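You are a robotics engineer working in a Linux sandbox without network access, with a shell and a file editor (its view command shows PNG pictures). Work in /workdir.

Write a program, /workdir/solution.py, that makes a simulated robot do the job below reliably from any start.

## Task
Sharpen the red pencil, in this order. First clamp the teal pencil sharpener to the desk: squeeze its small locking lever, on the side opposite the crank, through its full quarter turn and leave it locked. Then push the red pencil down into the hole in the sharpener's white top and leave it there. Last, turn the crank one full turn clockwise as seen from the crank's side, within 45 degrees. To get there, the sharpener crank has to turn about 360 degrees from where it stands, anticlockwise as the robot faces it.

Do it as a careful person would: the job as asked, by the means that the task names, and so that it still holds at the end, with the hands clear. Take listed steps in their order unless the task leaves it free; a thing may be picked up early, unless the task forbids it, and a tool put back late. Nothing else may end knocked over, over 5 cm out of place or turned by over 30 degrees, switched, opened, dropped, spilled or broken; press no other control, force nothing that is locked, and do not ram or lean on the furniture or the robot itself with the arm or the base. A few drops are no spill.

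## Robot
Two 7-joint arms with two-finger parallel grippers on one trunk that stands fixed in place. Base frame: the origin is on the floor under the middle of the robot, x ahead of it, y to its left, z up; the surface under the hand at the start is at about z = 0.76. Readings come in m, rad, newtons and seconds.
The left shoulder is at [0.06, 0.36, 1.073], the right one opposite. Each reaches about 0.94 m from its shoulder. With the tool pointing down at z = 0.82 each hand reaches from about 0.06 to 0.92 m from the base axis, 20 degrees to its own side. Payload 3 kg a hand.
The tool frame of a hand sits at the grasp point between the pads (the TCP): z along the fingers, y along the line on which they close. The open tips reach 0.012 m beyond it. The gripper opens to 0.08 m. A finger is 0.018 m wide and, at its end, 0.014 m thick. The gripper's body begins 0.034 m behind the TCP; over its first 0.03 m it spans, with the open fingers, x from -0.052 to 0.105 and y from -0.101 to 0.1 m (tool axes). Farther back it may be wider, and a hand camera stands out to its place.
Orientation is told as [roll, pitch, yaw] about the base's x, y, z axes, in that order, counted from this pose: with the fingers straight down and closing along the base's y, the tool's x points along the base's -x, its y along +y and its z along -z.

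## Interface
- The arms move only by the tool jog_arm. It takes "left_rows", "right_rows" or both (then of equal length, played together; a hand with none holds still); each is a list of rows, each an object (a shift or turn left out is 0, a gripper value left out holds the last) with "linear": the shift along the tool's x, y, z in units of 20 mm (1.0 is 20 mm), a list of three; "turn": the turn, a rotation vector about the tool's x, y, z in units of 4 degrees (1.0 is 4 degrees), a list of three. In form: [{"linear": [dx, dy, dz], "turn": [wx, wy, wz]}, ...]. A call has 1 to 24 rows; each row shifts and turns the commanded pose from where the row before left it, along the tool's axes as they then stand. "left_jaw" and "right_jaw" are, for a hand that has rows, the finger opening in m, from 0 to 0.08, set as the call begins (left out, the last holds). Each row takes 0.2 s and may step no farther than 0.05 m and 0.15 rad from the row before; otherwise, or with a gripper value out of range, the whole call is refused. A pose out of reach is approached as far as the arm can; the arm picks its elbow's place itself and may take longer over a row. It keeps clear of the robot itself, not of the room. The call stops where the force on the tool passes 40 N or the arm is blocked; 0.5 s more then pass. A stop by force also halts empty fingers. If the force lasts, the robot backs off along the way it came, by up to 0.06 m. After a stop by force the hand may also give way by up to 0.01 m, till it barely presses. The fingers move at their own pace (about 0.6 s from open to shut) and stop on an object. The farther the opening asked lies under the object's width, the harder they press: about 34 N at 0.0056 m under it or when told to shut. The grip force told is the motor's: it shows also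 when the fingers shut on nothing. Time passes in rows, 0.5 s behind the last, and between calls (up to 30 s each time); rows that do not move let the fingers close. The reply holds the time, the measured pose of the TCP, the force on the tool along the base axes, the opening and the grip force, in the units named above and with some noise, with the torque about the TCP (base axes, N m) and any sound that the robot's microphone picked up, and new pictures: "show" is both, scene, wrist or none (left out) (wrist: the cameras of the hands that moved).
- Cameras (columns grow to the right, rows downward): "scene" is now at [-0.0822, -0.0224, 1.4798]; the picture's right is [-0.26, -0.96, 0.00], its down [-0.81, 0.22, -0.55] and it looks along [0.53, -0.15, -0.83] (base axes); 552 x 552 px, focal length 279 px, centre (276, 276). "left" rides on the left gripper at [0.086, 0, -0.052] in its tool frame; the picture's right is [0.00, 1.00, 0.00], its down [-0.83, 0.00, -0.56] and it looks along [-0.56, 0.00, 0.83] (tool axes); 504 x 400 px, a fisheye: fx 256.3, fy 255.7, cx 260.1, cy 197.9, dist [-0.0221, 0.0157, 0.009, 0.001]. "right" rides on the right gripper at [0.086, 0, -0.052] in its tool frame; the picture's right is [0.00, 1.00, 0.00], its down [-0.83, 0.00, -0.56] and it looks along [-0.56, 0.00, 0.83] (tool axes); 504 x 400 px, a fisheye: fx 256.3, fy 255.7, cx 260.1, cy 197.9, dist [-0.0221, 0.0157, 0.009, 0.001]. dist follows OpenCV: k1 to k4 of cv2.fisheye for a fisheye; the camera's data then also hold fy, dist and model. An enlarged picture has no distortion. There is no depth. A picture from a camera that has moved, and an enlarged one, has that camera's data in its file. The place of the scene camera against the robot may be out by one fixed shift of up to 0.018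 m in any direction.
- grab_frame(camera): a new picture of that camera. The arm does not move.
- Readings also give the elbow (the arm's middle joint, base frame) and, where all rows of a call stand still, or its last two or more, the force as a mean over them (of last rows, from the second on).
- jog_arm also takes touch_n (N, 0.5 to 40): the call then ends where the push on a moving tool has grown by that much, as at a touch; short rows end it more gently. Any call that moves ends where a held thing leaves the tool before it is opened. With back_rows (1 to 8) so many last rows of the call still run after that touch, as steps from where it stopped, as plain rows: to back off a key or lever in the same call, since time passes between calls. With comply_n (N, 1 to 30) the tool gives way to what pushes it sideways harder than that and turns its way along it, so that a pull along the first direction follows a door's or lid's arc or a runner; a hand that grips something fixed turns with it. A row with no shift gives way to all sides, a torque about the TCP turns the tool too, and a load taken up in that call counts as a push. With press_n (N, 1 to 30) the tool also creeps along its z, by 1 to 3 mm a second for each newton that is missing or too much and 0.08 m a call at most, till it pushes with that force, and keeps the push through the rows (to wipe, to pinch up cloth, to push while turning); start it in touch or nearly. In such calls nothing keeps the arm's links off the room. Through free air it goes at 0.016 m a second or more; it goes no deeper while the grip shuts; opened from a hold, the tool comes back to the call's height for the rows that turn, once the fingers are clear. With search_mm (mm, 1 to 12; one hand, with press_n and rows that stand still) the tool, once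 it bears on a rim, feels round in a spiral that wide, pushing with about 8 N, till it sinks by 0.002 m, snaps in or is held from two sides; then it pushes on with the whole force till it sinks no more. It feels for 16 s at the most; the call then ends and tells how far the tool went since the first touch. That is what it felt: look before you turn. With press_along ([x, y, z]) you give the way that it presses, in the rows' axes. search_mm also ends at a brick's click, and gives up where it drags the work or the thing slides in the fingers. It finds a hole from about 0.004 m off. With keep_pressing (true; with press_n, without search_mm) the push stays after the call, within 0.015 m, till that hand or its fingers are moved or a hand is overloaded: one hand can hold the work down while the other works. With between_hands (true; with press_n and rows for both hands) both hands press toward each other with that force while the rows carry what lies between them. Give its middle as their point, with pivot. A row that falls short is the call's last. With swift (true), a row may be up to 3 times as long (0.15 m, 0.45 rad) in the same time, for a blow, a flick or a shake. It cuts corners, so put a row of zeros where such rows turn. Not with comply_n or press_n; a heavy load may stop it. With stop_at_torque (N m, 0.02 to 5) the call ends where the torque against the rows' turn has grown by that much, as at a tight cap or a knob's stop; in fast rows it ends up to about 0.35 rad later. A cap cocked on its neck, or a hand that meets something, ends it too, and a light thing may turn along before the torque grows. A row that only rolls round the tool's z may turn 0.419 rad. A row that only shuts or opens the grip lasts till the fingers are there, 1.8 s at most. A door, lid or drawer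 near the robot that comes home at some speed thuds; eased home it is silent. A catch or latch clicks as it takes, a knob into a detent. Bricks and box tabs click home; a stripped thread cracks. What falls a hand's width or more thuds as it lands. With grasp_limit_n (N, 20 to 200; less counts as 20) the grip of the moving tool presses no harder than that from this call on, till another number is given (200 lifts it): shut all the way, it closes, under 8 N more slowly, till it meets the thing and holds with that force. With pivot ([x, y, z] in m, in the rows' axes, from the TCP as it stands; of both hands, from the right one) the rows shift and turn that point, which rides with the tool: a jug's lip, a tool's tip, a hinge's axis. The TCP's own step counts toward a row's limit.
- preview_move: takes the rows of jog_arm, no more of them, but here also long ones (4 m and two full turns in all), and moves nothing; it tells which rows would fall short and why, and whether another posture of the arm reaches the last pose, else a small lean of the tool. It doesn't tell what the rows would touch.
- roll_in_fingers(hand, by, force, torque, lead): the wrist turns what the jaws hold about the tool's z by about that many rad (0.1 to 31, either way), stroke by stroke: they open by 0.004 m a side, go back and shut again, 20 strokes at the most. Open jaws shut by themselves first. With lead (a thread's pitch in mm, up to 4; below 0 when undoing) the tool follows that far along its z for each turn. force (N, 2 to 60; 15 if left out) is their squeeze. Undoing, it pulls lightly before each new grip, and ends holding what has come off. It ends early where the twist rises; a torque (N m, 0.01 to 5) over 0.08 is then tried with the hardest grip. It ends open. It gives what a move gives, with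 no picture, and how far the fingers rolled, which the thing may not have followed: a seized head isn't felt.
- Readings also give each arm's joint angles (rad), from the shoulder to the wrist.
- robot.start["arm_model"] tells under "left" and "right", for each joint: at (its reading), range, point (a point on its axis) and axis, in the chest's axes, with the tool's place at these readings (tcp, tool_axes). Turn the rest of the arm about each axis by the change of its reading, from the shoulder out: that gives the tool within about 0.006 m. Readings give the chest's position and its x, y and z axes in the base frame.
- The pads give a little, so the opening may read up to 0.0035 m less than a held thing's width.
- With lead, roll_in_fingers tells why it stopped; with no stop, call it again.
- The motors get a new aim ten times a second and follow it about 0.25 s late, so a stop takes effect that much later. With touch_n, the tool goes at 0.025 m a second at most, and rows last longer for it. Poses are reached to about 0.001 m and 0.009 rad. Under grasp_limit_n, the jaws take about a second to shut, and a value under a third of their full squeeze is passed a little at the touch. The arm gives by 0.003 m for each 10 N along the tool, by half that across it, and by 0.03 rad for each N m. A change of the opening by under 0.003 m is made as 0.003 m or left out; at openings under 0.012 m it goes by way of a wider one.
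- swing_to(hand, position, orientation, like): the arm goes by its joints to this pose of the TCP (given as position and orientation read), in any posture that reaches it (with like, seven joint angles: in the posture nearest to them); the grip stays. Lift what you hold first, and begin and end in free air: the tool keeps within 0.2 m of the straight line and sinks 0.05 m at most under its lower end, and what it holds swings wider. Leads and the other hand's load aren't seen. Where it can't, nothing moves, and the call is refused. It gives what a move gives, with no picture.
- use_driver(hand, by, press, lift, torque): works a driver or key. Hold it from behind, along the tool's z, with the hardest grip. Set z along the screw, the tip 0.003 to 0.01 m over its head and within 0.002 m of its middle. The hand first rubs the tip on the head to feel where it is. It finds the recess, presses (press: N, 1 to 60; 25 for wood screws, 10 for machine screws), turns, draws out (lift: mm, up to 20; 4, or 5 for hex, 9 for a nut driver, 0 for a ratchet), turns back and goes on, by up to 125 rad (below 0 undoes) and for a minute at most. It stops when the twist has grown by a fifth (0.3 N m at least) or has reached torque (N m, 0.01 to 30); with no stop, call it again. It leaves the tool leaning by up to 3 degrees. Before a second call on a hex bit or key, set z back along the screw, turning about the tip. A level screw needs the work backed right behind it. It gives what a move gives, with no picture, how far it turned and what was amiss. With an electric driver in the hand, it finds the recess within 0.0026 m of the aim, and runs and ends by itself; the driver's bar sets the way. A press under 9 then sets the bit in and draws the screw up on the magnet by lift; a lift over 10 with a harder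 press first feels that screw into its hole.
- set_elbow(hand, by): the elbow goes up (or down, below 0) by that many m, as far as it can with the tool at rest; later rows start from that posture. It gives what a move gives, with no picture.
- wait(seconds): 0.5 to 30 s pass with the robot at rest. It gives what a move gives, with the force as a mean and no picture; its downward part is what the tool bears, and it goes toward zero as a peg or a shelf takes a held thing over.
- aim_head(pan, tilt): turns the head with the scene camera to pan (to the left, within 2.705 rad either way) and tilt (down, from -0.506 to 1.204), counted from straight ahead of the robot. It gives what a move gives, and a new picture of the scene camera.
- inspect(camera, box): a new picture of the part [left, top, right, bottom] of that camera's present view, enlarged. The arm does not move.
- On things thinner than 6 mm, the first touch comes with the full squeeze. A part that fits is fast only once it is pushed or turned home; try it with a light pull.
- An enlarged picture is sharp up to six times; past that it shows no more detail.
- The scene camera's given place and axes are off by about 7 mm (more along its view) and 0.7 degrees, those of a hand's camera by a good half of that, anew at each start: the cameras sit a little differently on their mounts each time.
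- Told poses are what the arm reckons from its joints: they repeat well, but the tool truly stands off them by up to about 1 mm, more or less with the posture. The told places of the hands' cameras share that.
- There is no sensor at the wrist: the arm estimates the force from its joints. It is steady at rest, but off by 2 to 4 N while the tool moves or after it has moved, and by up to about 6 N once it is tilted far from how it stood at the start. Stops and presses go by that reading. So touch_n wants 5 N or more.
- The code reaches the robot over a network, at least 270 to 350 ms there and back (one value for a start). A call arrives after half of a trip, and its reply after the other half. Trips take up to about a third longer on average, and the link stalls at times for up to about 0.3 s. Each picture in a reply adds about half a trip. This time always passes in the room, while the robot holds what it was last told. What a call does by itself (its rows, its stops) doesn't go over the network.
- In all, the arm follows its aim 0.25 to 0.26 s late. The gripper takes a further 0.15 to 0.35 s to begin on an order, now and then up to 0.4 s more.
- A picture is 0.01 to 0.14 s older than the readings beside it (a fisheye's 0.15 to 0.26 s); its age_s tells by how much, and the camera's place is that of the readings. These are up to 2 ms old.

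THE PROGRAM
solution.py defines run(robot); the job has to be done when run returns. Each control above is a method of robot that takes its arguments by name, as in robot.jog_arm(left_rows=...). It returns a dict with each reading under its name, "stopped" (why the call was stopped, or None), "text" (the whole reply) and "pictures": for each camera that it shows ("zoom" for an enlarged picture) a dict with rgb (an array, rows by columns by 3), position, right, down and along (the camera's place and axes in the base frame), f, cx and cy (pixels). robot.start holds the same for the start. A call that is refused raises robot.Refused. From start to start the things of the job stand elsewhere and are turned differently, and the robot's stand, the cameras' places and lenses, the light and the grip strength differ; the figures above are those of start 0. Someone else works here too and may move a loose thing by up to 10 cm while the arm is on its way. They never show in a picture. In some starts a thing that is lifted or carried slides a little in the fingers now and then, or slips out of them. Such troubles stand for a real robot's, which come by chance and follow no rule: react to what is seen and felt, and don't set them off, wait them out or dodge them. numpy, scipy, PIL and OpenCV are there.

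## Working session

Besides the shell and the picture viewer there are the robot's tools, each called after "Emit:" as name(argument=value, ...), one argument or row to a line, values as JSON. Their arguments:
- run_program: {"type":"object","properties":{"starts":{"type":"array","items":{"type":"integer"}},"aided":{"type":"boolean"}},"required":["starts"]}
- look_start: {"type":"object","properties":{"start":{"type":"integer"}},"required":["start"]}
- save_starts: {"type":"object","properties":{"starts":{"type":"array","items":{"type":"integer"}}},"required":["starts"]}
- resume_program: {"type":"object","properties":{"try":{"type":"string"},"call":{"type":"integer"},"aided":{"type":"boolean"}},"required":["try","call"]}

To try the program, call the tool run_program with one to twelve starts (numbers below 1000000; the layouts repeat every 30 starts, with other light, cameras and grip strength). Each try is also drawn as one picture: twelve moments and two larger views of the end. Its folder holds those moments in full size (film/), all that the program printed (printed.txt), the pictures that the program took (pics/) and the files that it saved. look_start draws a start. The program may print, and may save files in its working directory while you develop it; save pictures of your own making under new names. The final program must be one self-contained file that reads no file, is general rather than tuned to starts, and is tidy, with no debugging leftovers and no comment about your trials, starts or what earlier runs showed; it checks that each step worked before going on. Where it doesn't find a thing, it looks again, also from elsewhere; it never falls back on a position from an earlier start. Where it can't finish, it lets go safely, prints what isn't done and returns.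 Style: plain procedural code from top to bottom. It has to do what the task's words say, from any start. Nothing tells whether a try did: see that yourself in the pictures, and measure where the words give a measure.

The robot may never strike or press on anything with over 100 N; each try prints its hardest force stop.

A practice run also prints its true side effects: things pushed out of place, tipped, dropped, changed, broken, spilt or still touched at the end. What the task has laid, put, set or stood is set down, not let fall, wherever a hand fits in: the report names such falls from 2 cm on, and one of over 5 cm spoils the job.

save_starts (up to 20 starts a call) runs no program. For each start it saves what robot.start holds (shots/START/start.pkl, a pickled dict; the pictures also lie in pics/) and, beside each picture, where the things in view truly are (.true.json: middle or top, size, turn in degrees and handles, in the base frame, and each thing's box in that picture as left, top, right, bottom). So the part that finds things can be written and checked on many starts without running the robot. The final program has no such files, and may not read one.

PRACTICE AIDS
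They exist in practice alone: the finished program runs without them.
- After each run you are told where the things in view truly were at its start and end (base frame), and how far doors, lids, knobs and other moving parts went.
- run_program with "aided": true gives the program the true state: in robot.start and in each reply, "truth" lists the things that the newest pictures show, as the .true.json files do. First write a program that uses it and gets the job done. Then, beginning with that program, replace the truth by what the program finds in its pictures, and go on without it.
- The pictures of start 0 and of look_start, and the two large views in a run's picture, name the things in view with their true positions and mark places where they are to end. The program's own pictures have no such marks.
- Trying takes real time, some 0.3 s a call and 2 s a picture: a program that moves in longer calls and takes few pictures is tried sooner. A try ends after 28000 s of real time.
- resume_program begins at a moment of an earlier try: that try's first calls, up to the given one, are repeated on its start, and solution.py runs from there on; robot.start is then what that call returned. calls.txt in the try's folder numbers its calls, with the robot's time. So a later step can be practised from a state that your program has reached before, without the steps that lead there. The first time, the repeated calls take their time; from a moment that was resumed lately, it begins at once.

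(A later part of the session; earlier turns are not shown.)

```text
truly, at the start (base frame, m): suction lever middle [0.6, 0.195, 0.803], turned to 0.0 degrees (shut 0.0, open 90.0); coloured pencil middle [0.423, 0.178, 0.763], turned 107.0 degrees; sharpener hole top [0.6, 0.15, 0.845], turned 0.0 degrees; sharpener crank middle [0.6, 0.098, 0.851], turned to 0.0 degrees (shut 0.0, open 360.0); the mystery of the old mill cover middle [0.462, 0.518, 0.804], turned to -0.0 degrees (shut 0.0, open 178.0); paperback book middle [0.462, 0.518, 0.799], turned -49.0 degrees; hattie and the kite cover middle [0.46, 0.516, 0.794], turned to -0.0 degrees (shut 0.0, open 178.0); paperback book middle [0.46, 0.516, 0.787], turned -49.0 degrees; paperback book middle [0.46, 0.516, 0.778], turned -49.0 degrees; puzzle club cover middle [0.459, 0.515, 0.775], turned to -0.0 degrees (shut 0.0, open 178.0); paperback book middle [0.459, 0.515, 0.772], turned -48.0 degrees; the lilac summer cover middle [0.458, 0.514, 0.769], turned to -0.0 degrees (shut 0.0, open 178.0); paperback book middle [0.457, 0.514, 0.764], turned -49.0 degrees; tied bunch of flowers middle [0.326, 0.708, 0.993], turned 0.0 degrees; scribbled card middle [0.6, 0.31, 0.76], its own corners [[0.544, 0.359, 0.76], [0.583, 0.238, 0.76], [0.656, 0.261, 0.76], [0.617, 0.382, 0.76]], 100% lying open; pencil sharpener middle [0.6, 0.15, 0.82], turned 0.0 degrees
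truly, at the end (base frame, m): suction lever middle [0.579, 0.195, 0.782], turned to 90.0 degrees (shut 0.0, open 90.0); coloured pencil middle [0.601, 0.15, 0.919], turned 114.0 degrees; sharpener hole top [0.6, 0.15, 0.845], turned 0.0 degrees; sharpener crank middle [0.599, 0.098, 0.851], turned to 357.7 degrees (shut 0.0, open 360.0); coloured pencil middle [0.38, -0.451, 0.763], turned 90.0 degrees; coloured pencil middle [0.45, -0.401, 0.763], turned 90.0 degrees; the mystery of the old mill cover middle [0.462, 0.518, 0.804], turned to -0.0 degrees (shut 0.0, open 178.0); paperback book middle [0.462, 0.518, 0.799], turned -49.0 degrees; hattie and the kite cover middle [0.46, 0.516, 0.794], turned to -0.0 degrees (shut 0.0, open 178.0); notepad middle [0.56, -0.44, 0.764], turned -88.0 degrees; paperback book middle [0.46, 0.516, 0.787], turned -49.0 degrees; pencil sharpener middle [0.6, 0.15, 0.82], turned 0.0 degrees; paperback book middle [0.46, 0.516, 0.778], turned -49.0 degrees; felt board eraser middle [0.555, -0.56, 0.776], turned 8.0 degrees; puzzle club cover middle [0.459, 0.515, 0.775], turned to -0.0 degrees (shut 0.0, open 178.0); paperback book middle [0.459, 0.515, 0.772], turned -48.0 degrees
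truly, parts that move: suction lever turns from 0 (shut) to 90 (open) degrees: 0 at the start, 0 to 90 on the way, 90 at the end; sharpener crank turns from 0 (shut) to 360 (open) degrees: 0 at the start, -1.2 to 357.7 on the way, 357.7 at the end; the mystery of the old mill cover turns from 0 (shut) to 178 (open) degrees: -0 at the start, -0 to -0 on the way, -0 at the end; hattie and the kite cover turns from 0 (shut) to 178 (open) degrees: -0 at the start, -0 to -0 on the way, -0 at the end; puzzle club cover turns from 0 (shut) to 178 (open) degrees: -0 at the start, -0 to -0 on the way, -0 at the end; the lilac summer cover turns from 0 (shut) to 178 (open) degrees: -0 at the start, -0 to -0 on the way, -0 at the end; winding key turns from 0 (shut) to 1440 (open) degrees: -0 at the start, -0 to -0 on the way, -0 at the end; music box lid turns from 0 (shut) to 100 (open) degrees: -0 at the start, -0 to -0 on the way, -0 at the end
Done: the sharpener is clamped, the pencil is in and the crank has made its turn.

start 186: the program ran to its end; ended at 581 s after 250 calls; force stops 0; side effects: none; picture: runs/031_start186/film.png
truly, at the start (base frame, m): suction lever middle [0.641, 0.04, 0.803], turned to 0.0 degrees (shut 0.0, open 90.0); coloured pencil middle [0.381, 0.046, 0.763], turned 114.0 degrees; sharpener hole top [0.681, 0.06, 0.845], turned 117.0 degrees; sharpener crank middle [0.728, 0.083, 0.851], turned to 0.0 degrees (shut 0.0, open 360.0); the mystery of the old mill cover middle [0.512, 0.418, 0.804], turned to -0.0 degrees (shut 0.0, open 178.0); paperback book middle [0.512, 0.418, 0.799], turned -49.0 degrees; hattie and the kite cover middle [0.51, 0.416, 0.794], turned to -0.0 degrees (shut 0.0, open 178.0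); dial middle [0.79, -0.21, 0.808], turned to 0.0 degrees (shut 0.0, open 355.0); paperback book middle [0.51, 0.416, 0.787], turned -49.0 degrees; paperback book middle [0.51, 0.416, 0.778], turned -49.0 degrees; tied bunch of flowers middle [0.376, 0.608, 0.993], turned 0.0 degrees; puzzle club cover middle [0.509, 0.415, 0.775], turned to -0.0 degrees (shut 0.0, open 178.0); paperback book middle [0.509, 0.415, 0.772], turned -48.0 degrees; the lilac summer cover middle [0.508, 0.414, 0.769], turned to -0.0 degrees (shut 0.0, open 178.0); scribbled card middle [0.65, 0.21, 0.76], its own corners [[0.594, 0.259, 0.76], [0.633, 0.138, 0.76], [0.706, 0.161, 0.76], [0.667, 0.282, 0.76]], 100% lying open; rubber stamp middle [0.72, -0.32, 0.799], turned -78.0 degrees
truly, at the end (base frame, m): suction lever middle [0.637, 0.041, 0.782], turned to 90.0 degrees (shut 0.0, open 90.0); coloured pencil middle [0.653, 0.082, 0.919], turned 72.0 degrees; sharpener hole top [0.655, 0.087, 0.845], turned 134.0 degrees; sharpener crank middle [0.695, 0.12, 0.85], turned to 350.5 degrees (shut 0.0, open 360.0); tied bunch of flowers middle [0.376, 0.608, 0.993], turned 0.0 degrees; the mystery of the old mill cover middle [0.512, 0.418, 0.804], turned to -0.0 degrees (shut 0.0, open 178.0); paperback book middle [0.512, 0.418, 0.799], turned -49.0 degrees; hattie and the kite cover middle [0.51, 0.416, 0.794], turned to -0.0 degrees (shut 0.0, open 178.0); paperback book middle [0.51, 0.416, 0.787], turned -49.0 degrees; paperback book middle [0.51, 0.416, 0.778], turned -49.0 degrees; puzzle club cover middle [0.509, 0.415, 0.775], turned to -0.0 degrees (shut 0.0, open 178.0); coloured pencil middle [0.43, -0.551, 0.763], turned 90.0 degrees; paperback book middle [0.509,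 0.415, 0.772], turned -48.0 degrees; coloured pencil middle [0.5, -0.501, 0.763], turned 90.0 degrees; the lilac summer cover middle [0.508, 0.414, 0.769], turned to -0.0 degrees (shut 0.0, open 178.0); paperback book middle [0.507, 0.414, 0.764], turned -49.0 degrees
truly, parts that move: suction lever turns from 0 (shut) to 90 (open) degrees: 0 at the start, 0 to 90 on the way, 90 at the end; sharpener crank turns from 0 (shut) to 360 (open) degrees: 0 at the start, -1.9 to 350.6 on the way, 350.5 at the end; the mystery of the old mill cover turns from 0 (shut) to 178 (open) degrees: -0 at the start, -0 to -0 on the way, -0 at the end; hattie and the kite cover turns from 0 (shut) to 178 (open) degrees: -0 at the start, -0 to -0 on the way, -0 at the end; dial turns from 0 (shut) to 355 (open) degrees: 0 at the start, 0 to 0 on the way, 0 at the end; puzzle club cover turns from 0 (shut) to 178 (open) degrees: -0 at the start, -0 to -0 on the way, -0 at the end; the lilac summer cover turns from 0 (shut) to 178 (open) degrees: -0 at the start, -0 to -0 on the way, -0 at the end; the secret orchard cover turns from 0 (shut) to 178 (open) degrees: -0 at the start, -0 to -0 on the way, -0 at the end
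Setback: the pencil is no longer where it was
Done: the sharpener is clamped, the pencil is in and the crank has made its turn.

start 188: the program ran to its end; ended at 581 s after 251 calls; force stops 0; side effects: none; picture: runs/031_start188/film.png
truly, at the start (base frame, m): suction lever middle [0.616, 0.003, 0.803], turned to 0.0 degrees (shut 0.0, open 90.0); coloured pencil middle [0.381, -0.026, 0.763], turned -28.0 degrees; sharpener hole top [0.623, -0.041, 0.845], turned 9.0 degrees; sharpener crank middle [0.631, -0.092, 0.851], turned to 0.0 degrees (shut 0.0, open 360.0); rubber stamp middle [0.67, -0.22, 0.799], turned -78.0 degrees; reading record card middle [0.56, -0.295, 0.76], turned -90.0 degrees; ink pad middle [0.734, -0.32, 0.767], turned 0.0 degrees; coin middle [0.68, -0.41, 0.761], turned 0.0 degrees; music box lid middle [0.699, -0.55, 0.85], turned to -0.0 degrees (shut 0.0, open 100.0); notepad middle [0.56, -0.44, 0.764], turned -88.0 degrees; coin middle [0.72, -0.435, 0.761], turned 30.0 degrees; dial middle [0.74, -0.11, 0.808], turned to 0.0 degrees (shut 0.0, open 355.0); ink pad lid middle [0.81, -0.32, 0.772], turned to 180.0 degrees (shut 0.0, open 180.0); coloured pencil middle [0.45, -0.401, 0.763], turned 90.0 degrees; coin middle [0.77, -0.43, 0.761], turned 60.0 degrees; winding key middle [0.628, -0.55, 0.796], turned to -0.0 degrees (shut 0.0, open 1440.0)
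truly, at the end (base frame, m): suction lever middle [0.587, 0.035, 0.782], turned to 90.0 degrees (shut 0.0, open 90.0); coloured pencil middle [0.596, -0.013, 0.919], turned 101.0 degrees; sharpener hole top [0.596, -0.014, 0.845], turned -15.0 degrees; sharpener crank middle [0.582, -0.064, 0.851], turned to 357.3 degrees (shut 0.0, open 360.0); coloured pencil middle [0.38, -0.451, 0.763], turned 90.0 degrees; coloured pencil middle [0.45, -0.401, 0.763], turned 90.0 degrees; the mystery of the old mill cover middle [0.462, 0.518, 0.804], turned to -0.0 degrees (shut 0.0, open 178.0); paperback book middle [0.462, 0.518, 0.799], turned -49.0 degrees; hattie and the kite cover middle [0.46, 0.516, 0.794], turned to -0.0 degrees (shut 0.0, open 178.0); paperback book middle [0.46, 0.516, 0.787], turned -49.0 degrees; notepad middle [0.56, -0.44, 0.764], turned -88.0 degrees; paperback book middle [0.46, 0.516, 0.778], turned -49.0 degrees; paperback book middle [0.459, 0.515, 0.772], turned -48.0 degrees; felt board eraser middle [0.555, -0.56, 0.776], turned 8.0 degrees; the lilac summer cover middle [0.458, 0.514, 0.769], turned to -0.0 degrees (shut 0.0, open 178.0); paperback book middle [0.457, 0.514, 0.764], turned -49.0 degrees
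truly, parts that move: suction lever turns from 0 (shut) to 90 (open) degrees: 0 at the start, 0 to 90 on the way, 90 at the end; sharpener crank turns from 0 (shut) to 360 (open) degrees: 0 at the start, -0.9 to 357.4 on the way, 357.3 at the end; music box lid turns from 0 (shut) to 100 (open) degrees: -0 at the start, -0 to -0 on the way, -0 at the end; dial turns from 0 (shut) to 355 (open) degrees: 0 at the start, 0 to 0 on the way, 0 at the end; ink pad lid turns from 0 (shut) to 180 (open) degrees: 180 at the start, 180 to 180 on the way, 180 at the end; winding key turns from 0 (shut) to 1440 (open) degrees: -0 at the start, -0 to -0 on the way, -0 at the end; the mystery of the old mill cover turns from 0 (shut) to 178 (open) degrees: -0 at the start, -0 to -0 on the way, -0 at the end; hattie and the kite cover turns from 0 (shut) to 178 (open) degrees: -0 at the start, -0 to -0 on the way, -0 at the end
Setback: the sharpener is no longer where it was
Done: the sharpener is clamped, the pencil is in and the crank has made its turn.

start 191: the program ran to its end; ended at 490 s after 229 calls; force stops 0; side effects: none; picture: runs/031_start191/film.png
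truly, at the start (base frame, m): suction lever middle [0.63, 0.021, 0.803], turned to 0.0 degrees (shut 0.0, open 90.0); coloured pencil middle [0.343, 0.113, 0.763], turned -28.0 degrees; sharpener hole top [0.618, -0.022, 0.845], turned -15.0 degrees; sharpener crank middle [0.605, -0.072, 0.851], turned to 0.0 degrees (shut 0.0, open 360.0); rubber stamp middle [0.67, -0.22, 0.799], turned -78.0 degrees; pencil sharpener middle [0.618, -0.022, 0.82], turned -15.0 degrees; dial middle [0.74, -0.11, 0.808], turned to 0.0 degrees (shut 0.0, open 355.0); reading record card middle [0.56, -0.295, 0.76], turned -90.0 degrees; scribbled card middle [0.6, 0.31, 0.76], its own corners [[0.544, 0.359, 0.76], [0.583, 0.238, 0.76], [0.656, 0.261, 0.76], [0.617, 0.382, 0.76]], 100% lying open; shavings tray middle [0.607, -0.019, 0.789], turned -15.0 degrees; reading timer middle [0.74, -0.11, 0.777], turned -90.0 degrees; ink pad middle [0.734, -0.32, 0.767], turned 0.0 degrees; coin middle [0.68, -0.41, 0.761], turned 0.0 degrees; notepad middle [0.56, -0.44, 0.764], turned -88.0 degrees; desk lamp middle [0.865, 0.075, 0.988], turned -20.0 degrees; ink pad lid middle [0.81, -0.32, 0.772], turned to 180.0 degrees (shut 0.0, open 180.0)
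truly, at the end (base frame, m): suction lever middle [0.608, 0.027, 0.782], turned to 90.0 degrees (shut 0.0, open 90.0); coloured pencil middle [0.616, -0.017, 0.919], turned -66.0 degrees; sharpener hole top [0.618, -0.022, 0.845], turned -14.0 degrees; sharpener crank middle [0.604, -0.072, 0.85], turned to 354.9 degrees (shut 0.0, open 360.0); coloured pencil middle [0.38, -0.451, 0.763], turned 90.0 degrees; coloured pencil middle [0.45, -0.401, 0.763], turned 90.0 degrees; the mystery of the old mill cover middle [0.462, 0.518, 0.804], turned to -0.0 degrees (shut 0.0, open 178.0); paperback book middle [0.462, 0.518, 0.799], turned -49.0 degrees; hattie and the kite cover middle [0.46, 0.516, 0.794], turned to -0.0 degrees (shut 0.0, open 178.0); paperback book middle [0.46, 0.516, 0.787], turned -49.0 degrees; notepad middle [0.56, -0.44, 0.764], turned -88.0 degrees; paperback book middle [0.46, 0.516, 0.778], turned -49.0 degrees; felt board eraser middle [0.555, -0.56, 0.776], turned 8.0 degrees; paperback book middle [0.459, 0.515, 0.772], turned -48.0 degrees; the lilac summer cover middle [0.458, 0.514, 0.769], turned to -0.0 degrees (shut 0.0, open 178.0); paperback book middle [0.457, 0.514, 0.764], turned -49.0 degrees
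truly, parts that move: suction lever turns from 0 (shut) to 90 (open) degrees: 0 at the start, 0 to 90 on the way, 90 at the end; sharpener crank turns from 0 (shut) to 360 (open) degrees: 0 at the start, 0 to 355 on the way, 354.9 at the end; dial turns from 0 (shut) to 355 (open) degrees: 0 at the start, 0 to 0 on the way, 0 at the end; ink pad lid turns from 0 (shut) to 180 (open) degrees: 180 at the start, 180 to 180 on the way, 180 at the end; the mystery of the old mill cover turns from 0 (shut) to 178 (open) degrees: -0 at the start, -0 to -0 on the way, -0 at the end; hattie and the kite cover turns from 0 (shut) to 178 (open) degrees: -0 at the start, -0 to -0 on the way, -0 at the end; puzzle club cover turns from 0 (shut) to 178 (open) degrees: -0 at the start, -0 to -0 on the way, -0 at the end; the lilac summer cover turns from 0 (shut) to 178 (open) degrees: -0 at the start, -0 to -0 on the way, -0 at the end
Setback: the pencil is no longer where it was
Done: the sharpener is clamped, the pencil is in and the crank has made its turn.

start 194: the program ran to its end; ended at 645 s after 286 calls; force stops 0; side effects: none; picture: runs/031_start194/film.png
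truly, at the start (base frame, m): suction lever middle [0.668, 0.003, 0.803], turned to 0.0 degrees (shut 0.0, open 90.0); coloured pencil middle [0.288, -0.11, 0.763], turned -114.0 degrees; sharpener hole top [0.625, 0.016, 0.845], turned -107.0 degrees; sharpener crank middle [0.575, 0.031, 0.851], turned to 0.0 degrees (shut 0.0, open 360.0); scribbled card middle [0.6, 0.26, 0.76], its own corners [[0.544, 0.309, 0.76], [0.583, 0.188, 0.76], [0.656, 0.211, 0.76], [0.617, 0.332, 0.76]], 100% lying open; rubber stamp middle [0.67, -0.27, 0.799], turned -78.0 degrees; dial middle [0.74, -0.16, 0.808], turned to 0.0 degrees (shut 0.0, open 355.0); reading record card middle [0.56, -0.345, 0.76], turned -90.0 degrees; pencil sharpener middle [0.625, 0.016, 0.82], turned -107.0 degrees; reading timer middle [0.74, -0.16, 0.777], turned -90.0 degrees; the mystery of the old mill cover middle [0.462, 0.468, 0.804], turned to -0.0 degrees (shut 0.0, open 178.0); ink pad middle [0.734, -0.37, 0.767], turned 0.0 degrees; paperback book middle [0.462, 0.468, 0.799], turned -49.0 degrees; hattie and the kite cover middle [0.46, 0.466, 0.794], turned to -0.0 degrees (shut 0.0, open 178.0); paperback book middle [0.46, 0.466, 0.787], turned -49.0 degrees; shavings tray middle [0.628, 0.027, 0.789], turned -107.0 degrees
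truly, at the end (base frame, m): suction lever middle [0.636, 0.009, 0.782], turned to 90.0 degrees (shut 0.0, open 90.0); coloured pencil middle [0.588, 0.021, 0.919], turned -10.0 degrees; sharpener hole top [0.588, 0.02, 0.845], turned -127.0 degrees; sharpener crank middle [0.549, 0.055, 0.85], turned to 347.9 degrees (shut 0.0, open 360.0); the mystery of the old mill cover middle [0.462, 0.468, 0.804], turned to -0.0 degrees (shut 0.0, open 178.0); coloured pencil middle [0.45, -0.451, 0.763], turned 90.0 degrees; coloured pencil middle [0.38, -0.501, 0.763], turned 90.0 degrees; paperback book middle [0.462, 0.468, 0.799], turned -49.0 degrees; hattie and the kite cover middle [0.46, 0.466, 0.794], turned to -0.0 degrees (shut 0.0, open 178.0); tied bunch of flowers middle [0.325, 0.664, 0.992], turned -8.0 degrees; paperback book middle [0.46, 0.466, 0.787], turned -49.0 degrees; paperback book middle [0.46, 0.466, 0.778], turned -49.0 degrees; puzzle club cover middle [0.459, 0.465, 0.775], turned to -0.0 degrees (shut 0.0, open 178.0); paperback book middle [0.459, 0.465, 0.772], turned -48.0 degrees; the lilac summer cover middle [0.458, 0.464, 0.769], turned to -0.0 degrees (shut 0.0, open 178.0); paperback book middle [0.457, 0.464, 0.764], turned -49.0 degrees
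truly, parts that move: suction lever turns from 0 (shut) to 90 (open) degrees: 0 at the start, 0 to 90 on the way, 90 at the end; sharpener crank turns from 0 (shut) to 360 (open) degrees: 0 at the start, 0 to 352.4 on the way, 347.9 at the end; dial turns from 0 (shut) to 355 (open) degrees: 0 at the start, 0 to 0 on the way, 0 at the end; the mystery of the old mill cover turns from 0 (shut) to 178 (open) degrees: -0 at the start, -0 to -0 on the way, -0 at the end; hattie and the kite cover turns from 0 (shut) to 178 (open) degrees: -0 at the start, -0 to -0 on the way, -0 at the end; ink pad lid turns from 0 (shut) to 180 (open) degrees: 180 at the start, 180 to 180 on the way, 180 at the end; puzzle club cover turns from 0 (shut) to 178 (open) degrees: -0 at the start, -0 to -0 on the way, -0 at the end; the lilac summer cover turns from 0 (shut) to 178 (open) degrees: -0 at the start, -0 to -0 on the way, -0 at the end
Done: the sharpener is clamped, the pencil is in and the crank has made its turn.

start 196: the program ran to its end; ended at 460 s after 208 calls; force stops 0; side effects: none; picture: runs/031_start196/film.png
truly, at the start (base frame, m): suction lever middle [0.606, -0.05, 0.803], turned to 0.0 degrees (shut 0.0, open 90.0); coloured pencil middle [0.328, -0.098, 0.763], turned 119.0 degrees; sharpener hole top [0.596, -0.006, 0.845], turned -167.0 degrees; sharpener crank middle [0.584, 0.045, 0.851], turned to 0.0 degrees (shut 0.0, open 360.0); rubber stamp middle [0.67, -0.32, 0.799], turned -78.0 degrees; reading record card middle [0.56, -0.395, 0.76], turned -90.0 degrees; dial middle [0.74, -0.21, 0.808], turned to 0.0 degrees (shut 0.0, open 355.0); the mystery of the old mill cover middle [0.462, 0.418, 0.804], turned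 to -0.0 degrees (shut 0.0, open 178.0); paperback book middle [0.462, 0.418, 0.799], turned -49.0 degrees; hattie and the kite cover middle [0.46, 0.416, 0.794], turned to -0.0 degrees (shut 0.0, open 178.0); scribbled card middle [0.6, 0.21, 0.76], its own corners [[0.544, 0.259, 0.76], [0.583, 0.138, 0.76], [0.656, 0.161, 0.76], [0.617, 0.282, 0.76]], 100% lying open; paperback book middle [0.46, 0.416, 0.787], turned -49.0 degrees; reading timer middle [0.74, -0.21, 0.777], turned -90.0 degrees; paperback book middle [0.46, 0.416, 0.778], turned -49.0 degrees; puzzle club cover middle [0.459, 0.415, 0.775], turned to -0.0 degrees (shut 0.0, open 178.0); paperback book middle [0.459, 0.415, 0.772], turned -48.0 degrees
truly, at the end (base frame, m): suction lever middle [0.626, -0.045, 0.782], turned to 90.0 degrees (shut 0.0, open 90.0); coloured pencil middle [0.596, -0.001, 0.919], turned -96.0 degrees; sharpener hole top [0.596, -0.006, 0.845], turned -167.0 degrees; sharpener crank middle [0.588, 0.045, 0.85], turned to 351.5 degrees (shut 0.0, open 360.0); tied bunch of flowers middle [0.326, 0.608, 0.993], turned 0.0 degrees; the mystery of the old mill cover middle [0.462, 0.418, 0.804], turned to -0.0 degrees (shut 0.0, open 178.0); paperback book middle [0.462, 0.418, 0.799], turned -49.0 degrees; hattie and the kite cover middle [0.46, 0.416, 0.794], turned to -0.0 degrees (shut 0.0, open 178.0); paperback book middle [0.46, 0.416, 0.787], turned -49.0 degrees; paperback book middle [0.46, 0.416, 0.778], turned -49.0 degrees; puzzle club cover middle [0.459, 0.415, 0.775], turned to -0.0 degrees (shut 0.0, open 178.0); coloured pencil middle [0.45, -0.501, 0.763], turned 90.0 degrees; paperback book middle [0.459, 0.415, 0.772], turned -48.0 degrees; the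 lilac summer cover middle [0.458, 0.414, 0.769], turned to -0.0 degrees (shut 0.0, open 178.0); paperback book middle [0.457, 0.414, 0.764], turned -49.0 degrees; coloured pencil middle [0.38, -0.551, 0.763], turned 90.0 degrees
truly, parts that move: suction lever turns from 0 (shut) to 90 (open) degrees: 0 at the start, 0 to 90 on the way, 90 at the end; sharpener crank turns from 0 (shut) to 360 (open) degrees: 0 at the start, -1.3 to 351.6 on the way, 351.5 at the end; dial turns from 0 (shut) to 355 (open) degrees: 0 at the start, 0 to 0 on the way, 0 at the end; the mystery of the old mill cover turns from 0 (shut) to 178 (open) degrees: -0 at the start, -0 to -0 on the way, -0 at the end; hattie and the kite cover turns from 0 (shut) to 178 (open) degrees: -0 at the start, -0 to -0 on the way, -0 at the end; puzzle club cover turns from 0 (shut) to 178 (open) degrees: -0 at the start, -0 to -0 on the way, -0 at the end; the lilac summer cover turns from 0 (shut) to 178 (open) degrees: -0 at the start, -0 to -0 on the way, -0 at the end; the secret orchard cover turns from 0 (shut) to 178 (open) degrees: -0 at the start, -0 to -0 on the way, -0 at the end
Done: the sharpener is clamped, the pencil is in and the crank has made its turn.

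start 198: the program ran to its end; ended at 434 s after 207 calls; force stops 0; side effects: none; picture: runs/031_start198/film.png
truly, at the start (base frame, m): suction lever middle [0.621, 0.036, 0.803], turned to 0.0 degrees (shut 0.0, open 90.0); coloured pencil middle [0.298, -0.109, 0.763], turned -109.0 degrees; sharpener hole top [0.639, -0.005, 0.845], turned 23.0 degrees; sharpener crank middle [0.66, -0.053, 0.851], turned to 0.0 degrees (shut 0.0, open 360.0); pencil sharpener middle [0.639, -0.005, 0.82], turned 23.0 degrees; scribbled card middle [0.6, 0.21, 0.76], its own corners [[0.544, 0.259, 0.76], [0.583, 0.138, 0.76], [0.656, 0.161, 0.76], [0.617, 0.282, 0.76]], 100% lying open; shavings tray middle [0.629, -0.009, 0.789], turned 23.0 degrees; the mystery of the old mill cover middle [0.462, 0.418, 0.804], turned to -0.0 degrees (shut 0.0, open 178.0); paperback book middle [0.462, 0.418, 0.799], turned -49.0 degrees; reading record card middle [0.56, -0.395, 0.76], turned -90.0 degrees; hattie and the kite cover middle [0.46, 0.416, 0.794], turned to -0.0 degrees (shut 0.0, open 178.0); rubber stamp middle [0.67, -0.32, 0.799], turned -78.0 degrees; paperback book middle [0.46, 0.416, 0.787], turned -49.0 degrees; paperback book middle [0.46, 0.416, 0.778], turned -49.0 degrees; puzzle club cover middle [0.459, 0.415, 0.775], turned to -0.0 degrees (shut 0.0, open 178.0); paperback book middle [0.459, 0.415, 0.772], turned -48.0 degrees
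truly, at the end (base frame, m): suction lever middle [0.602, 0.028, 0.782], turned to 90.0 degrees (shut 0.0, open 90.0); coloured pencil middle [0.634, -0.007, 0.918], turned 21.0 degrees; sharpener hole top [0.639, -0.005, 0.845], turned 24.0 degrees; sharpener crank middle [0.66, -0.053, 0.851], turned to 358.3 degrees (shut 0.0, open 360.0); tied bunch of flowers middle [0.326, 0.608, 0.993], turned 0.0 degrees; the mystery of the old mill cover middle [0.462, 0.418, 0.804], turned to -0.0 degrees (shut 0.0, open 178.0); paperback book middle [0.462, 0.418, 0.799], turned -49.0 degrees; hattie and the kite cover middle [0.46, 0.416, 0.794], turned to -0.0 degrees (shut 0.0, open 178.0); paperback book middle [0.46, 0.416, 0.787], turned -49.0 degrees; paperback book middle [0.46, 0.416, 0.778], turned -49.0 degrees; puzzle club cover middle [0.459, 0.415, 0.775], turned to -0.0 degrees (shut 0.0, open 178.0); paperback book middle [0.459, 0.415, 0.772], turned -48.0 degrees; coloured pencil middle [0.45, -0.501, 0.763], turned 90.0 degrees; the lilac summer cover middle [0.458, 0.414, 0.769], turned to -0.0 degrees (shut 0.0, open 178.0); paperback book middle [0.457, 0.414, 0.764], turned -49.0 degrees; coloured pencil middle [0.38, -0.551, 0.763], turned 90.0 degrees
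truly, parts that move: suction lever turns from 0 (shut) to 90 (open) degrees: 0 at the start, 0 to 90 on the way, 90 at the end; sharpener crank turns from 0 (shut) to 360 (open) degrees: 0 at the start, 0 to 358.3 on the way, 358.3 at the end; the mystery of the old mill cover turns from 0 (shut) to 178 (open) degrees: -0 at the start, -0 to -0 on the way, -0 at the end; hattie and the kite cover turns from 0 (shut) to 178 (open) degrees: -0 at the start, -0 to -0 on the way, -0 at the end; puzzle club cover turns from 0 (shut) to 178 (open) degrees: -0 at the start, -0 to -0 on the way, -0 at the end; the lilac summer cover turns from 0 (shut) to 178 (open) degrees: -0 at the start, -0 to -0 on the way, -0 at the end; dial turns from 0 (shut) to 355 (open) degrees: 0 at the start, 0 to 0 on the way, 0 at the end; desk lamp switch slides from 0 (shut) to 2 (open) mm: -0 at the start, -0 to -0 on the way, -0 at the end
Done: the sharpener is clamped, the pencil is in and the crank has made its turn.

start 199: the program ran to its end; ended at 731 s after 316 calls; force stops 0; side effects: none; picture: runs/031_start199/film.png
truly, at the start (base frame, m): suction lever middle [0.595, 0.18, 0.803], turned to 0.0 degrees (shut 0.0, open 90.0); coloured pencil middle [0.326, -0.134, 0.763], turned -145.0 degrees; sharpener hole top [0.636, 0.163, 0.845], turned 68.0 degrees; sharpener crank middle [0.684, 0.143, 0.851], turned to 0.0 degrees (shut 0.0, open 360.0); dial middle [0.74, -0.11, 0.808], turned to 0.0 degrees (shut 0.0, open 355.0); rubber stamp middle [0.67, -0.22, 0.799], turned -78.0 degrees; scribbled card middle [0.6, 0.31, 0.76], its own corners [[0.544, 0.359, 0.76], [0.583, 0.238, 0.76], [0.656, 0.261, 0.76], [0.617, 0.382, 0.76]],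 100% lying open; pencil sharpener middle [0.636, 0.163, 0.82], turned 68.0 degrees; reading timer middle [0.74, -0.11, 0.777], turned -90.0 degrees; the mystery of the old mill cover middle [0.462, 0.518, 0.804], turned to -0.0 degrees (shut 0.0, open 178.0); shavings tray middle [0.632, 0.153, 0.789], turned 68.0 degrees; paperback book middle [0.462, 0.518, 0.799], turned -49.0 degrees; hattie and the kite cover middle [0.46, 0.516, 0.794], turned to -0.0 degrees (shut 0.0, open 178.0); paperback book middle [0.46, 0.516, 0.787], turned -49.0 degrees; ink pad middle [0.734, -0.32, 0.767], turned 0.0 degrees; paperback book middle [0.46, 0.516, 0.778], turned -49.0 degrees
truly, at the end (base frame, m): suction lever middle [0.586, 0.161, 0.782], turned to 90.0 degrees (shut 0.0, open 90.0); coloured pencil middle [0.632, 0.16, 0.919], turned 47.0 degrees; sharpener hole top [0.636, 0.163, 0.845], turned 67.0 degrees; sharpener crank middle [0.684, 0.144, 0.85], turned to 363.8 degrees (shut 0.0, open 360.0); coloured pencil middle [0.38, -0.451, 0.763], turned 90.0 degrees; coloured pencil middle [0.45, -0.401, 0.763], turned 90.0 degrees; the mystery of the old mill cover middle [0.462, 0.518, 0.804], turned to -0.0 degrees (shut 0.0, open 178.0); paperback book middle [0.462, 0.518, 0.799], turned -49.0 degrees; hattie and the kite cover middle [0.46, 0.516, 0.794], turned to -0.0 degrees (shut 0.0, open 178.0); paperback book middle [0.46, 0.516, 0.787], turned -49.0 degrees; notepad middle [0.56, -0.44, 0.764], turned -88.0 degrees; paperback book middle [0.46, 0.516, 0.778], turned -49.0 degrees; felt board eraser middle [0.555, -0.56, 0.776], turned 8.0 degrees; paperback book middle [0.459, 0.515, 0.772], turned -48.0 degrees; the lilac summer cover middle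 [0.458, 0.514, 0.769], turned to -0.0 degrees (shut 0.0, open 178.0); paperback book middle [0.457, 0.514, 0.764], turned -49.0 degrees
truly, parts that move: suction lever turns from 0 (shut) to 90 (open) degrees: 0 at the start, 0 to 90 on the way, 90 at the end; sharpener crank turns from 0 (shut) to 360 (open) degrees: 0 at the start, 0 to 363.8 on the way, 363.8 at the end; dial turns from 0 (shut) to 355 (open) degrees: 0 at the start, 0 to 0 on the way, 0 at the end; the mystery of the old mill cover turns from 0 (shut) to 178 (open) degrees: -0 at the start, -0 to -0 on the way, -0 at the end; hattie and the kite cover turns from 0 (shut) to 178 (open) degrees: -0 at the start, -0 to -0 on the way, -0 at the end; ink pad lid turns from 0 (shut) to 180 (open) degrees: 180 at the start, 180 to 180 on the way, 180 at the end; puzzle club cover turns from 0 (shut) to 178 (open) degrees: -0 at the start, -0 to -0 on the way, -0 at the end; the lilac summer cover turns from 0 (shut) to 178 (open) degrees: -0 at the start, -0 to -0 on the way, -0 at the end
Setback: the left arm was stopped on its way: stopped in row 5 (left hand): the held thing left the tool; the commanded pose is now the measured one
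Setback: the pencil is no longer where it was
Setback: the left arm was stopped on its way: stopped in row 3 (left hand): the force on the tool changed by as much as was asked; the commanded pose now lies on the row's line, as far along as the tool got
Setback: the left arm was stopped on its way: stopped in row 2 (left hand): the force on the tool changed by as much as was asked; the commanded pose now lies on the row's line, as far along as the tool got
Setback: the left arm was stopped on its way: stopped in row 2 (left hand): the force on the tool changed by as much as was asked; the commanded pose now lies on the row's line, as far along as the tool got
Done: the sharpener is clamped, the pencil is in and the crank has made its turn.

start 200: the program ran to its end; ended at 440 s after 208 calls; force stops 0; side effects: none; picture: runs/031_start200/film.png
truly, at the start (base frame, m): suction lever middle [0.695, 0.015, 0.803], turned to 0.0 degrees (shut 0.0, open 90.0); coloured pencil middle [0.313, -0.198, 0.763], turned -63.0 degrees; sharpener hole top [0.657, -0.009, 0.845], turned -57.0 degrees; sharpener crank middle [0.613, -0.037, 0.851], turned to 0.0 degrees (shut 0.0, open 360.0); rubber stamp middle [0.72, -0.32, 0.799], turned -78.0 degrees; reading record card middle [0.61, -0.395, 0.76], turned -90.0 degrees; dial middle [0.79, -0.21, 0.808], turned to 0.0 degrees (shut 0.0, open 355.0); the mystery of the old mill cover middle [0.512, 0.418, 0.804], turned to -0.0 degrees (shut 0.0, open 178.0); scribbled card middle [0.65, 0.21, 0.76], its own corners [[0.594, 0.259, 0.76], [0.633, 0.138, 0.76], [0.706, 0.161, 0.76], [0.667, 0.282, 0.76]], 100% lying open; paperback book middle [0.512, 0.418, 0.799], turned -49.0 degrees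; hattie and the kite cover middle [0.51, 0.416, 0.794], turned to -0.0 degrees (shut 0.0, open 178.0); paperback book middle [0.51, 0.416, 0.787], turned -49.0 degrees; ink pad middle [0.784, -0.42, 0.767], turned 0.0 degrees; coloured pencil middle [0.5, -0.501, 0.763], turned 90.0 degrees; reading timer middle [0.79, -0.21, 0.777], turned -90.0 degrees; notepad middle [0.61, -0.54, 0.764], turned -88.0 degrees
truly, at the end (base frame, m): suction lever middle [0.683, 0.033, 0.782], turned to 90.0 degrees (shut 0.0, open 90.0); coloured pencil middle [0.652, -0.012, 0.919], turned 26.0 degrees; sharpener hole top [0.657, -0.009, 0.845], turned -57.0 degrees; sharpener crank middle [0.611, -0.034, 0.85], turned to 348.3 degrees (shut 0.0, open 360.0); tied bunch of flowers middle [0.376, 0.608, 0.993], turned 0.0 degrees; the mystery of the old mill cover middle [0.512, 0.418, 0.804], turned to -0.0 degrees (shut 0.0, open 178.0); paperback book middle [0.512, 0.418, 0.799], turned -49.0 degrees; hattie and the kite cover middle [0.51, 0.416, 0.794], turned to -0.0 degrees (shut 0.0, open 178.0); paperback book middle [0.51, 0.416, 0.787], turned -49.0 degrees; paperback book middle [0.51, 0.416, 0.778], turned -49.0 degrees; puzzle club cover middle [0.509, 0.415, 0.775], turned to -0.0 degrees (shut 0.0, open 178.0); coloured pencil middle [0.43, -0.551, 0.763], turned 90.0 degrees; coloured pencil middle [0.5, -0.501, 0.763], turned 90.0 degrees; paperback book middle [0.509, 0.415, 0.772], turned -48.0 degrees; the lilac summer cover middle [0.508, 0.414, 0.769], turned to -0.0 degrees (shut 0.0, open 178.0); paperback book middle [0.507, 0.414, 0.764], turned -49.0 degrees
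truly, parts that move: suction lever turns from 0 (shut) to 90 (open) degrees: 0 at the start, 0 to 90 on the way, 90 at the end; sharpener crank turns from 0 (shut) to 360 (open) degrees: 0 at the start, -1 to 348.5 on the way, 348.3 at the end; dial turns from 0 (shut) to 355 (open) degrees: 0 at the start, 0 to 0 on the way, 0 at the end; the mystery of the old mill cover turns from 0 (shut) to 178 (open) degrees: -0 at the start, -0 to -0 on the way, -0 at the end; hattie and the kite cover turns from 0 (shut) to 178 (open) degrees: -0 at the start, -0 to -0 on the way, -0 at the end; puzzle club cover turns from 0 (shut) to 178 (open) degrees: -0 at the start, -0 to -0 on the way, -0 at the end; the lilac summer cover turns from 0 (shut) to 178 (open) degrees: -0 at the start, -0 to -0 on the way, -0 at the end; desk lamp switch slides from 0 (shut) to 2 (open) mm: -0 at the start, -0 to -0 on the way, -0 at the end
Done: the sharpener is clamped, the pencil is in and the crank has made its turn.
```

```bash
cd /workdir && cut -c1-220 runs/031_start194/dbg.txt
```

```text
31 park left [0.01 0.06 0.11 0.16 0.21]
56 park right [0.01 0.06 0.11 0.16 0.2 ]
60 spot [630.3   17.06] [0.81 0.77 0.83 0.49 0.77 0.85]
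76 park left [0.01 0.06 0.11 0.27 0.22]
90 park right [0.02 0.06 0.12 0.29 0.26]
96 measured [625.    16.56] err  lever 0 crank 1.209 q [0.76 0.82 0.85 0.8  0.77 0.77] [] [ 2.01 -3.43  0.99  3.42 -0.27  2.78]
96 places [2.23 0.68 3.26 2.12 0.65 2.83 1.98 1.25 3.19 2.43]
96 move left 0.7227 z[-0.26  0.   -0.97] yaw-17
133 arrived left [ 0.63  0.39 -0.07  2.04 -0.09  0.46  0.35] [-0.53 -0.92  0.04]
133 stayed 0.8579912 [ 0.07 -0.61  0.2 ]
136 stayed 0.8792693 [ 0.49 -1.23  0.85]
145 moved [2.8, 1.5, 1.5] []
149 park left [0.01 0.06 0.11 0.25 0.23]
162 park left [0.01 0.06 0.12 0.52 0.24]
176 park right [0.05 0.06 0.14 0.45 0.31]
182 swing right [ 0.54 -0.9  -0.57  2.59 -0.44  1.38  0.24] [-0.12 -0.75 -0.06  2.61 -0.04  1.27 -0.15]
185 measured [586.82  17.77] err  lever 0 crank 2.194 q [0.79 0.84 0.87 0.82 0.79 0.78] [] [ 1.77 -3.56  1.52  3.27 -0.28  3.15]
185 lever 0.6145 right 0.05527 z[-0.81  0.3  -0.5 ] yaw-61
197 arrived left [ 2.43 -1.16 -1.71  2.33  0.62 -0.46 -1.77] [-0.17 -0.53  0.81]
197 stayed 0.9005031 [-0.02 -1.21  1.27]
200 stayed 0.73354757 [-0.37 -2.43  3.63]
202 push 0.5848 desk0.2 z[ 0.68 -0.16 -0.71] yaw-73 [ 0.32  0.72 -0.    1.63  0.8   1.21  1.24]
210 arrived right [0.13 0.74 0.22 1.64 0.65 1.15 1.31] [0.9  0.28 0.34]
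210 stayed 0.6462994 [-1.61  0.54  0.83]
212 free [0.1, -0.9, 3.4] [-0.66 -0.75]
215 holding 0.005008 [5.6, 0.2, 29.9] []
220 pushed 0.7 [-4.7, -6.6, 7.1] [ 0.98 -2.59  4.21] [8.2, 2.9, 29.3]
220 press 6.4 4.205
221 press 7.5 3.405
222 press 8.5 3.105
224 press 9.5 1.705
225 press 9.7 0.1053
226 press 10.5 -0.2947
227 press 10.5 -1.095
228 press 10.9 -2.295
229 press 11.1 -3.095
230 press 10.2 -4.895
231 press 10.2 -4.995
232 press 11.2 -6.595
233 press 11.8 -7.495
233 pressed False [1.1, -6.0, 12.5] [ 4.08 -2.89 -7.49] []
239 park right [0.2  3.75 1.1  0.45 0.99]
246 park left [6697.68 6820.99 6508.12 6284.03 6643.52]
261 park left [0.01 0.06 0.12 0.55 0.24]
274 park right [0.05 0.07 0.15 0.46 0.31]
281 measured [587.84  20.25] err  lever 89.88 crank 2.355 q [0.79 0.83 0.87 0.81 0.81 0.8 ] [] [ 1.75 -3.43  1.25  3.41 -0.29  2.48]
281 lever 0.783 right 0.05367 z[-0.81  0.3  -0.5 ] yaw-58
295 arrived left [ 1.45  0.43 -0.95  2.24  2.23  0.74 -2.28] [-1.48  1.28 -0.39]
295 stayed 0.8830267 [ 0.41 -0.81  1.15]
298 stayed 0.69507647 [ 0.15 -2.68  4.34]
300 push 0.6592 desk0.2 z[ 0.68 -0.16 -0.71] yaw-69 [0.29 0.76 0.03 1.56 0.74 1.25 1.25]
307 arrived right [ 0.42  0.77 -0.12  1.55  0.83  1.3   1.2 ] [0.2  0.31 0.14]
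307 stayed 0.65160084 [-1.65 -0.14  0.71]
310 free [0.9, -0.4, 2.7] [-0.61 -0.79]
313 holding 0.004423 [5.6, 1.8, 29.7] []
318 pushed -0.7 [-1.1, -2.2, 0.2] [ 0.19 -1.15  0.61] [5.5, 2.1, 29.8]
318 press 0.9 0.6053
319 press 1.8 -0.2947
320 press 3.6 -0.6947
321 press 4.3 -0.8947
322 press 6.1 -0.9947
323 press 7.6 -1.695
324 press 10 -1.995
325 press 11 -2.195
327 press 12.2 -2.895
328 press 14 -3.295
329 press 15.7 -3.595
330 press 15.7 -4.095
331 press 17.2 -4.895
331 pressed True [0.9, -5.5, 16.5] [ 4.29 -3.05 -4.89] []
336 park right [0.72 4.82 1.68 0.51 1.7 ]
344 park left [0.19 0.17 0.3  0.71 0.69]
358 park left [0.01 0.06 0.12 0.53 0.24]
372 park right [0.05 0.06 0.14 0.44 0.3 ]
377 swing right [ 0.5  -0.89 -0.55  2.6  -0.42  1.37  0.22] [-0.12 -0.75 -0.05  2.61 -0.04  1.27 -0.15]
379 measured [587.6   20.37] err  lever 90.01 crank 2.464 q [0.78 0.84 0.87 0.82 0.8  0.8 ] [] [ 1.86 -3.51  1.5   3.48 -0.23  2.54]
379 nudge left 0.7656 z[-0.09  0.49 -0.87] yaw-118
392 arrived left [ 0.79  0.55 -0.51  1.83  0.89  1.12 -2.24] [ 0.2  -0.11  1.11]
396 nudged 1.95 1.689
397 nudged -0.06598 3.22
398 nudged 0.06502 4.873
400 nudged -0.8952 5.806
401 nudged 0.5506 6.388
402 nudged 2.581 6.473
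403 nudged 4.482 6.608
404 nudged 7.967 6.831
408 park left [0.01 0.06 0.11 0.16 0.21]
413 guess scene 46.270775 [ 284.5  -102.75]
418 close right 0 50.49411 [ 287.17 -108.8 ] [(129.0, np.float64(128.5)), -50.494110107421875]
418 park right [  0.64   0.34   1.35 438.02   1.  ]
424 pick left -0.04 0.0882  | 0 
424 pick right -0.04 0.5689 lim0.6 | 0.002257 
424 pick left 0.04 70.13 miss68.6 lim1.5 | 0 
424 pick right 0.04 0.569 lim0.6 | 0.00242 
432 arrived left [ 1.33  0.2  -0.26  2.41  0.1   0.54 -1.01] [0.35 1.15 0.  ]
432 hover [ 288.08 -109.41] [(134.5, np.float64(134.0)), -5.1651763916015625]
434 hover [ 287.67 -110.05] [(136.0, np.float64(135.5)), -1.043816089630127]
438 down [ 0.03  0.02 -0.2 ]
442 picked 0.0066
444 insert 0  z[-0.3   0.95 -0.  ] yaw70
454 arrived left [ 0.56  0.56 -0.42  1.85  1.62  1.83  0.76] [-0.68  0.37 -0.1 ]
454 over hole scene 0.86915547 [-5.77 -4.29 -5.83] 93.5 134
454 held scene [586.59  19.79 984.73   0.28] model [586.93  20.75 983.9    0.01]
457 over hole scene 0.8662584 [-5.76 -4.29 -5.83] 93 134.5
457 held scene [588.22  20.83 963.48   0.31] model [588.1   20.49 963.53   0.28]
462 stopped left stopped in row 14 (left hand): the force on the tool changed by as much as was asked; the commanded pose now lies on the row's line, as far along as the tool got [-1.5, -0.2, 1.1]
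462 in 0.03506 [-1.5, -0.2, 1.1] []
464 in 0.03626 [-1.9, -0.4, 11.7] []
470 park left [0.01 0.06 0.11 0.17 0.22]
475 over hole scene 0.8405301 [-5.76 -4.31 -5.82] 120 119.5
475 stands [-0.01  0.34 -2.82] 0.1161 []
475 crank left False 0.01493 
481 arrived left [ 0.76  0.19 -0.19  2.39 -0.34  0.39  0.2 ] [-0.29  0.77  0.33]
489 stroke z[-0.17 -0.18 -0.97] yaw-38 0.001399  0.0129 0.0129 [2.9, 1.6, 6.7] []
498 stroke z[-0.17 -0.32 -0.93] yaw-38 0.005284  0.0131 0.0131 [4.3, 0.2, 4.2] []
508 stroke z[-0.17 -0.01 -0.98] yaw-38 0.2116  0.0129 0.0129 [-0.1, -3.1, 4.6] []
518 stroke z[-0.17 -0.01 -0.98] yaw-38 0.1815  0.0131 0.0131 [0.4, -2.8, 3.0] []
527 stroke z[-0.41  0.16 -0.9 ] yaw-38 0.2651  0.0133 0.0134 [1.3, -3.9, 3.1] []
536 stroke z[-0.41  0.05 -0.91] yaw-38 0.1233  0.0133 0.0133 [1.8, -2.0, 2.2] []
543 stroke z[-0.41  0.07 -0.91] yaw-38 0.07971  0.0133 0.0134 [4.5, -4.1, 0.6] []
552 stroke z[-0.41  0.18 -0.9 ] yaw-38 0.1105  0.0133 0.0133 [2.9, -4.1, -0.5] []
561 stroke z[-0.41 -0.01 -0.91] yaw-38 0.09425  0.0133 0.0133 [3.6, -4.9, 0.9] []
569 stroke z[-0.29 -0.26 -0.92] yaw-38 0.08066  0.0133 0.0133 [4.8, -0.7, 2.2] []
577 stroke z[-0.17 -0.56 -0.81] yaw-38 0.114  0.0133 0.0133 [6.5, -1.2, -0.8] []
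585 stroke z[-0.17 -0.82 -0.54] yaw-38 0.02328  0.0133 0.0131 [5.0, 2.6, 8.8] []
592 park left [0.17 0.16 0.39 0.85 0.48]
597 swing left [ 2.52  0.94 -2.54  2.59  0.48  1.41 -0.32] [ 1.88  1.47 -2.3   2.51  0.89  1.88 -0.78]
608 park left [0.18 0.21 0.3  0.58 0.45]
612 swing left [ 2.06  1.29 -2.32  2.55  0.79  1.71 -0.65] [ 1.88  1.47 -2.3   2.51  0.89  1.88 -0.78]
622 park right [0.05 0.06 0.14 0.45 0.35]
628 swing right [ 0.26 -0.8  -0.36  2.6  -0.26  1.31  0.06] [-0.15 -0.75 -0.03  2.61 -0.02  1.27 -0.16]
630 measured [587.46  19.96] err  lever 90.57 crank 349.4 q [0.73 0.81 0.84 0.77 0.78 0.76] [] [ 1.86 -3.87  1.53  3.72 -0.44  2.71]
630 over hole scene 0.372316 [-5.92 -3.22 -5.95] 120 119.5
639 park left [ 0.17 39.5   0.24  1.05  1.27]
643 swing left [ 2.35  1.05 -2.44  2.58  0.61  1.5  -0.44] [ 1.88  1.47 -2.3   2.51  0.89  1.88 -0.78]
645 over hole left 0.8119543 [ 0.38 -0.13  0.32] 116 115.5
645 stands [-0.23  0.39 -1.19] 0.1139 []
```

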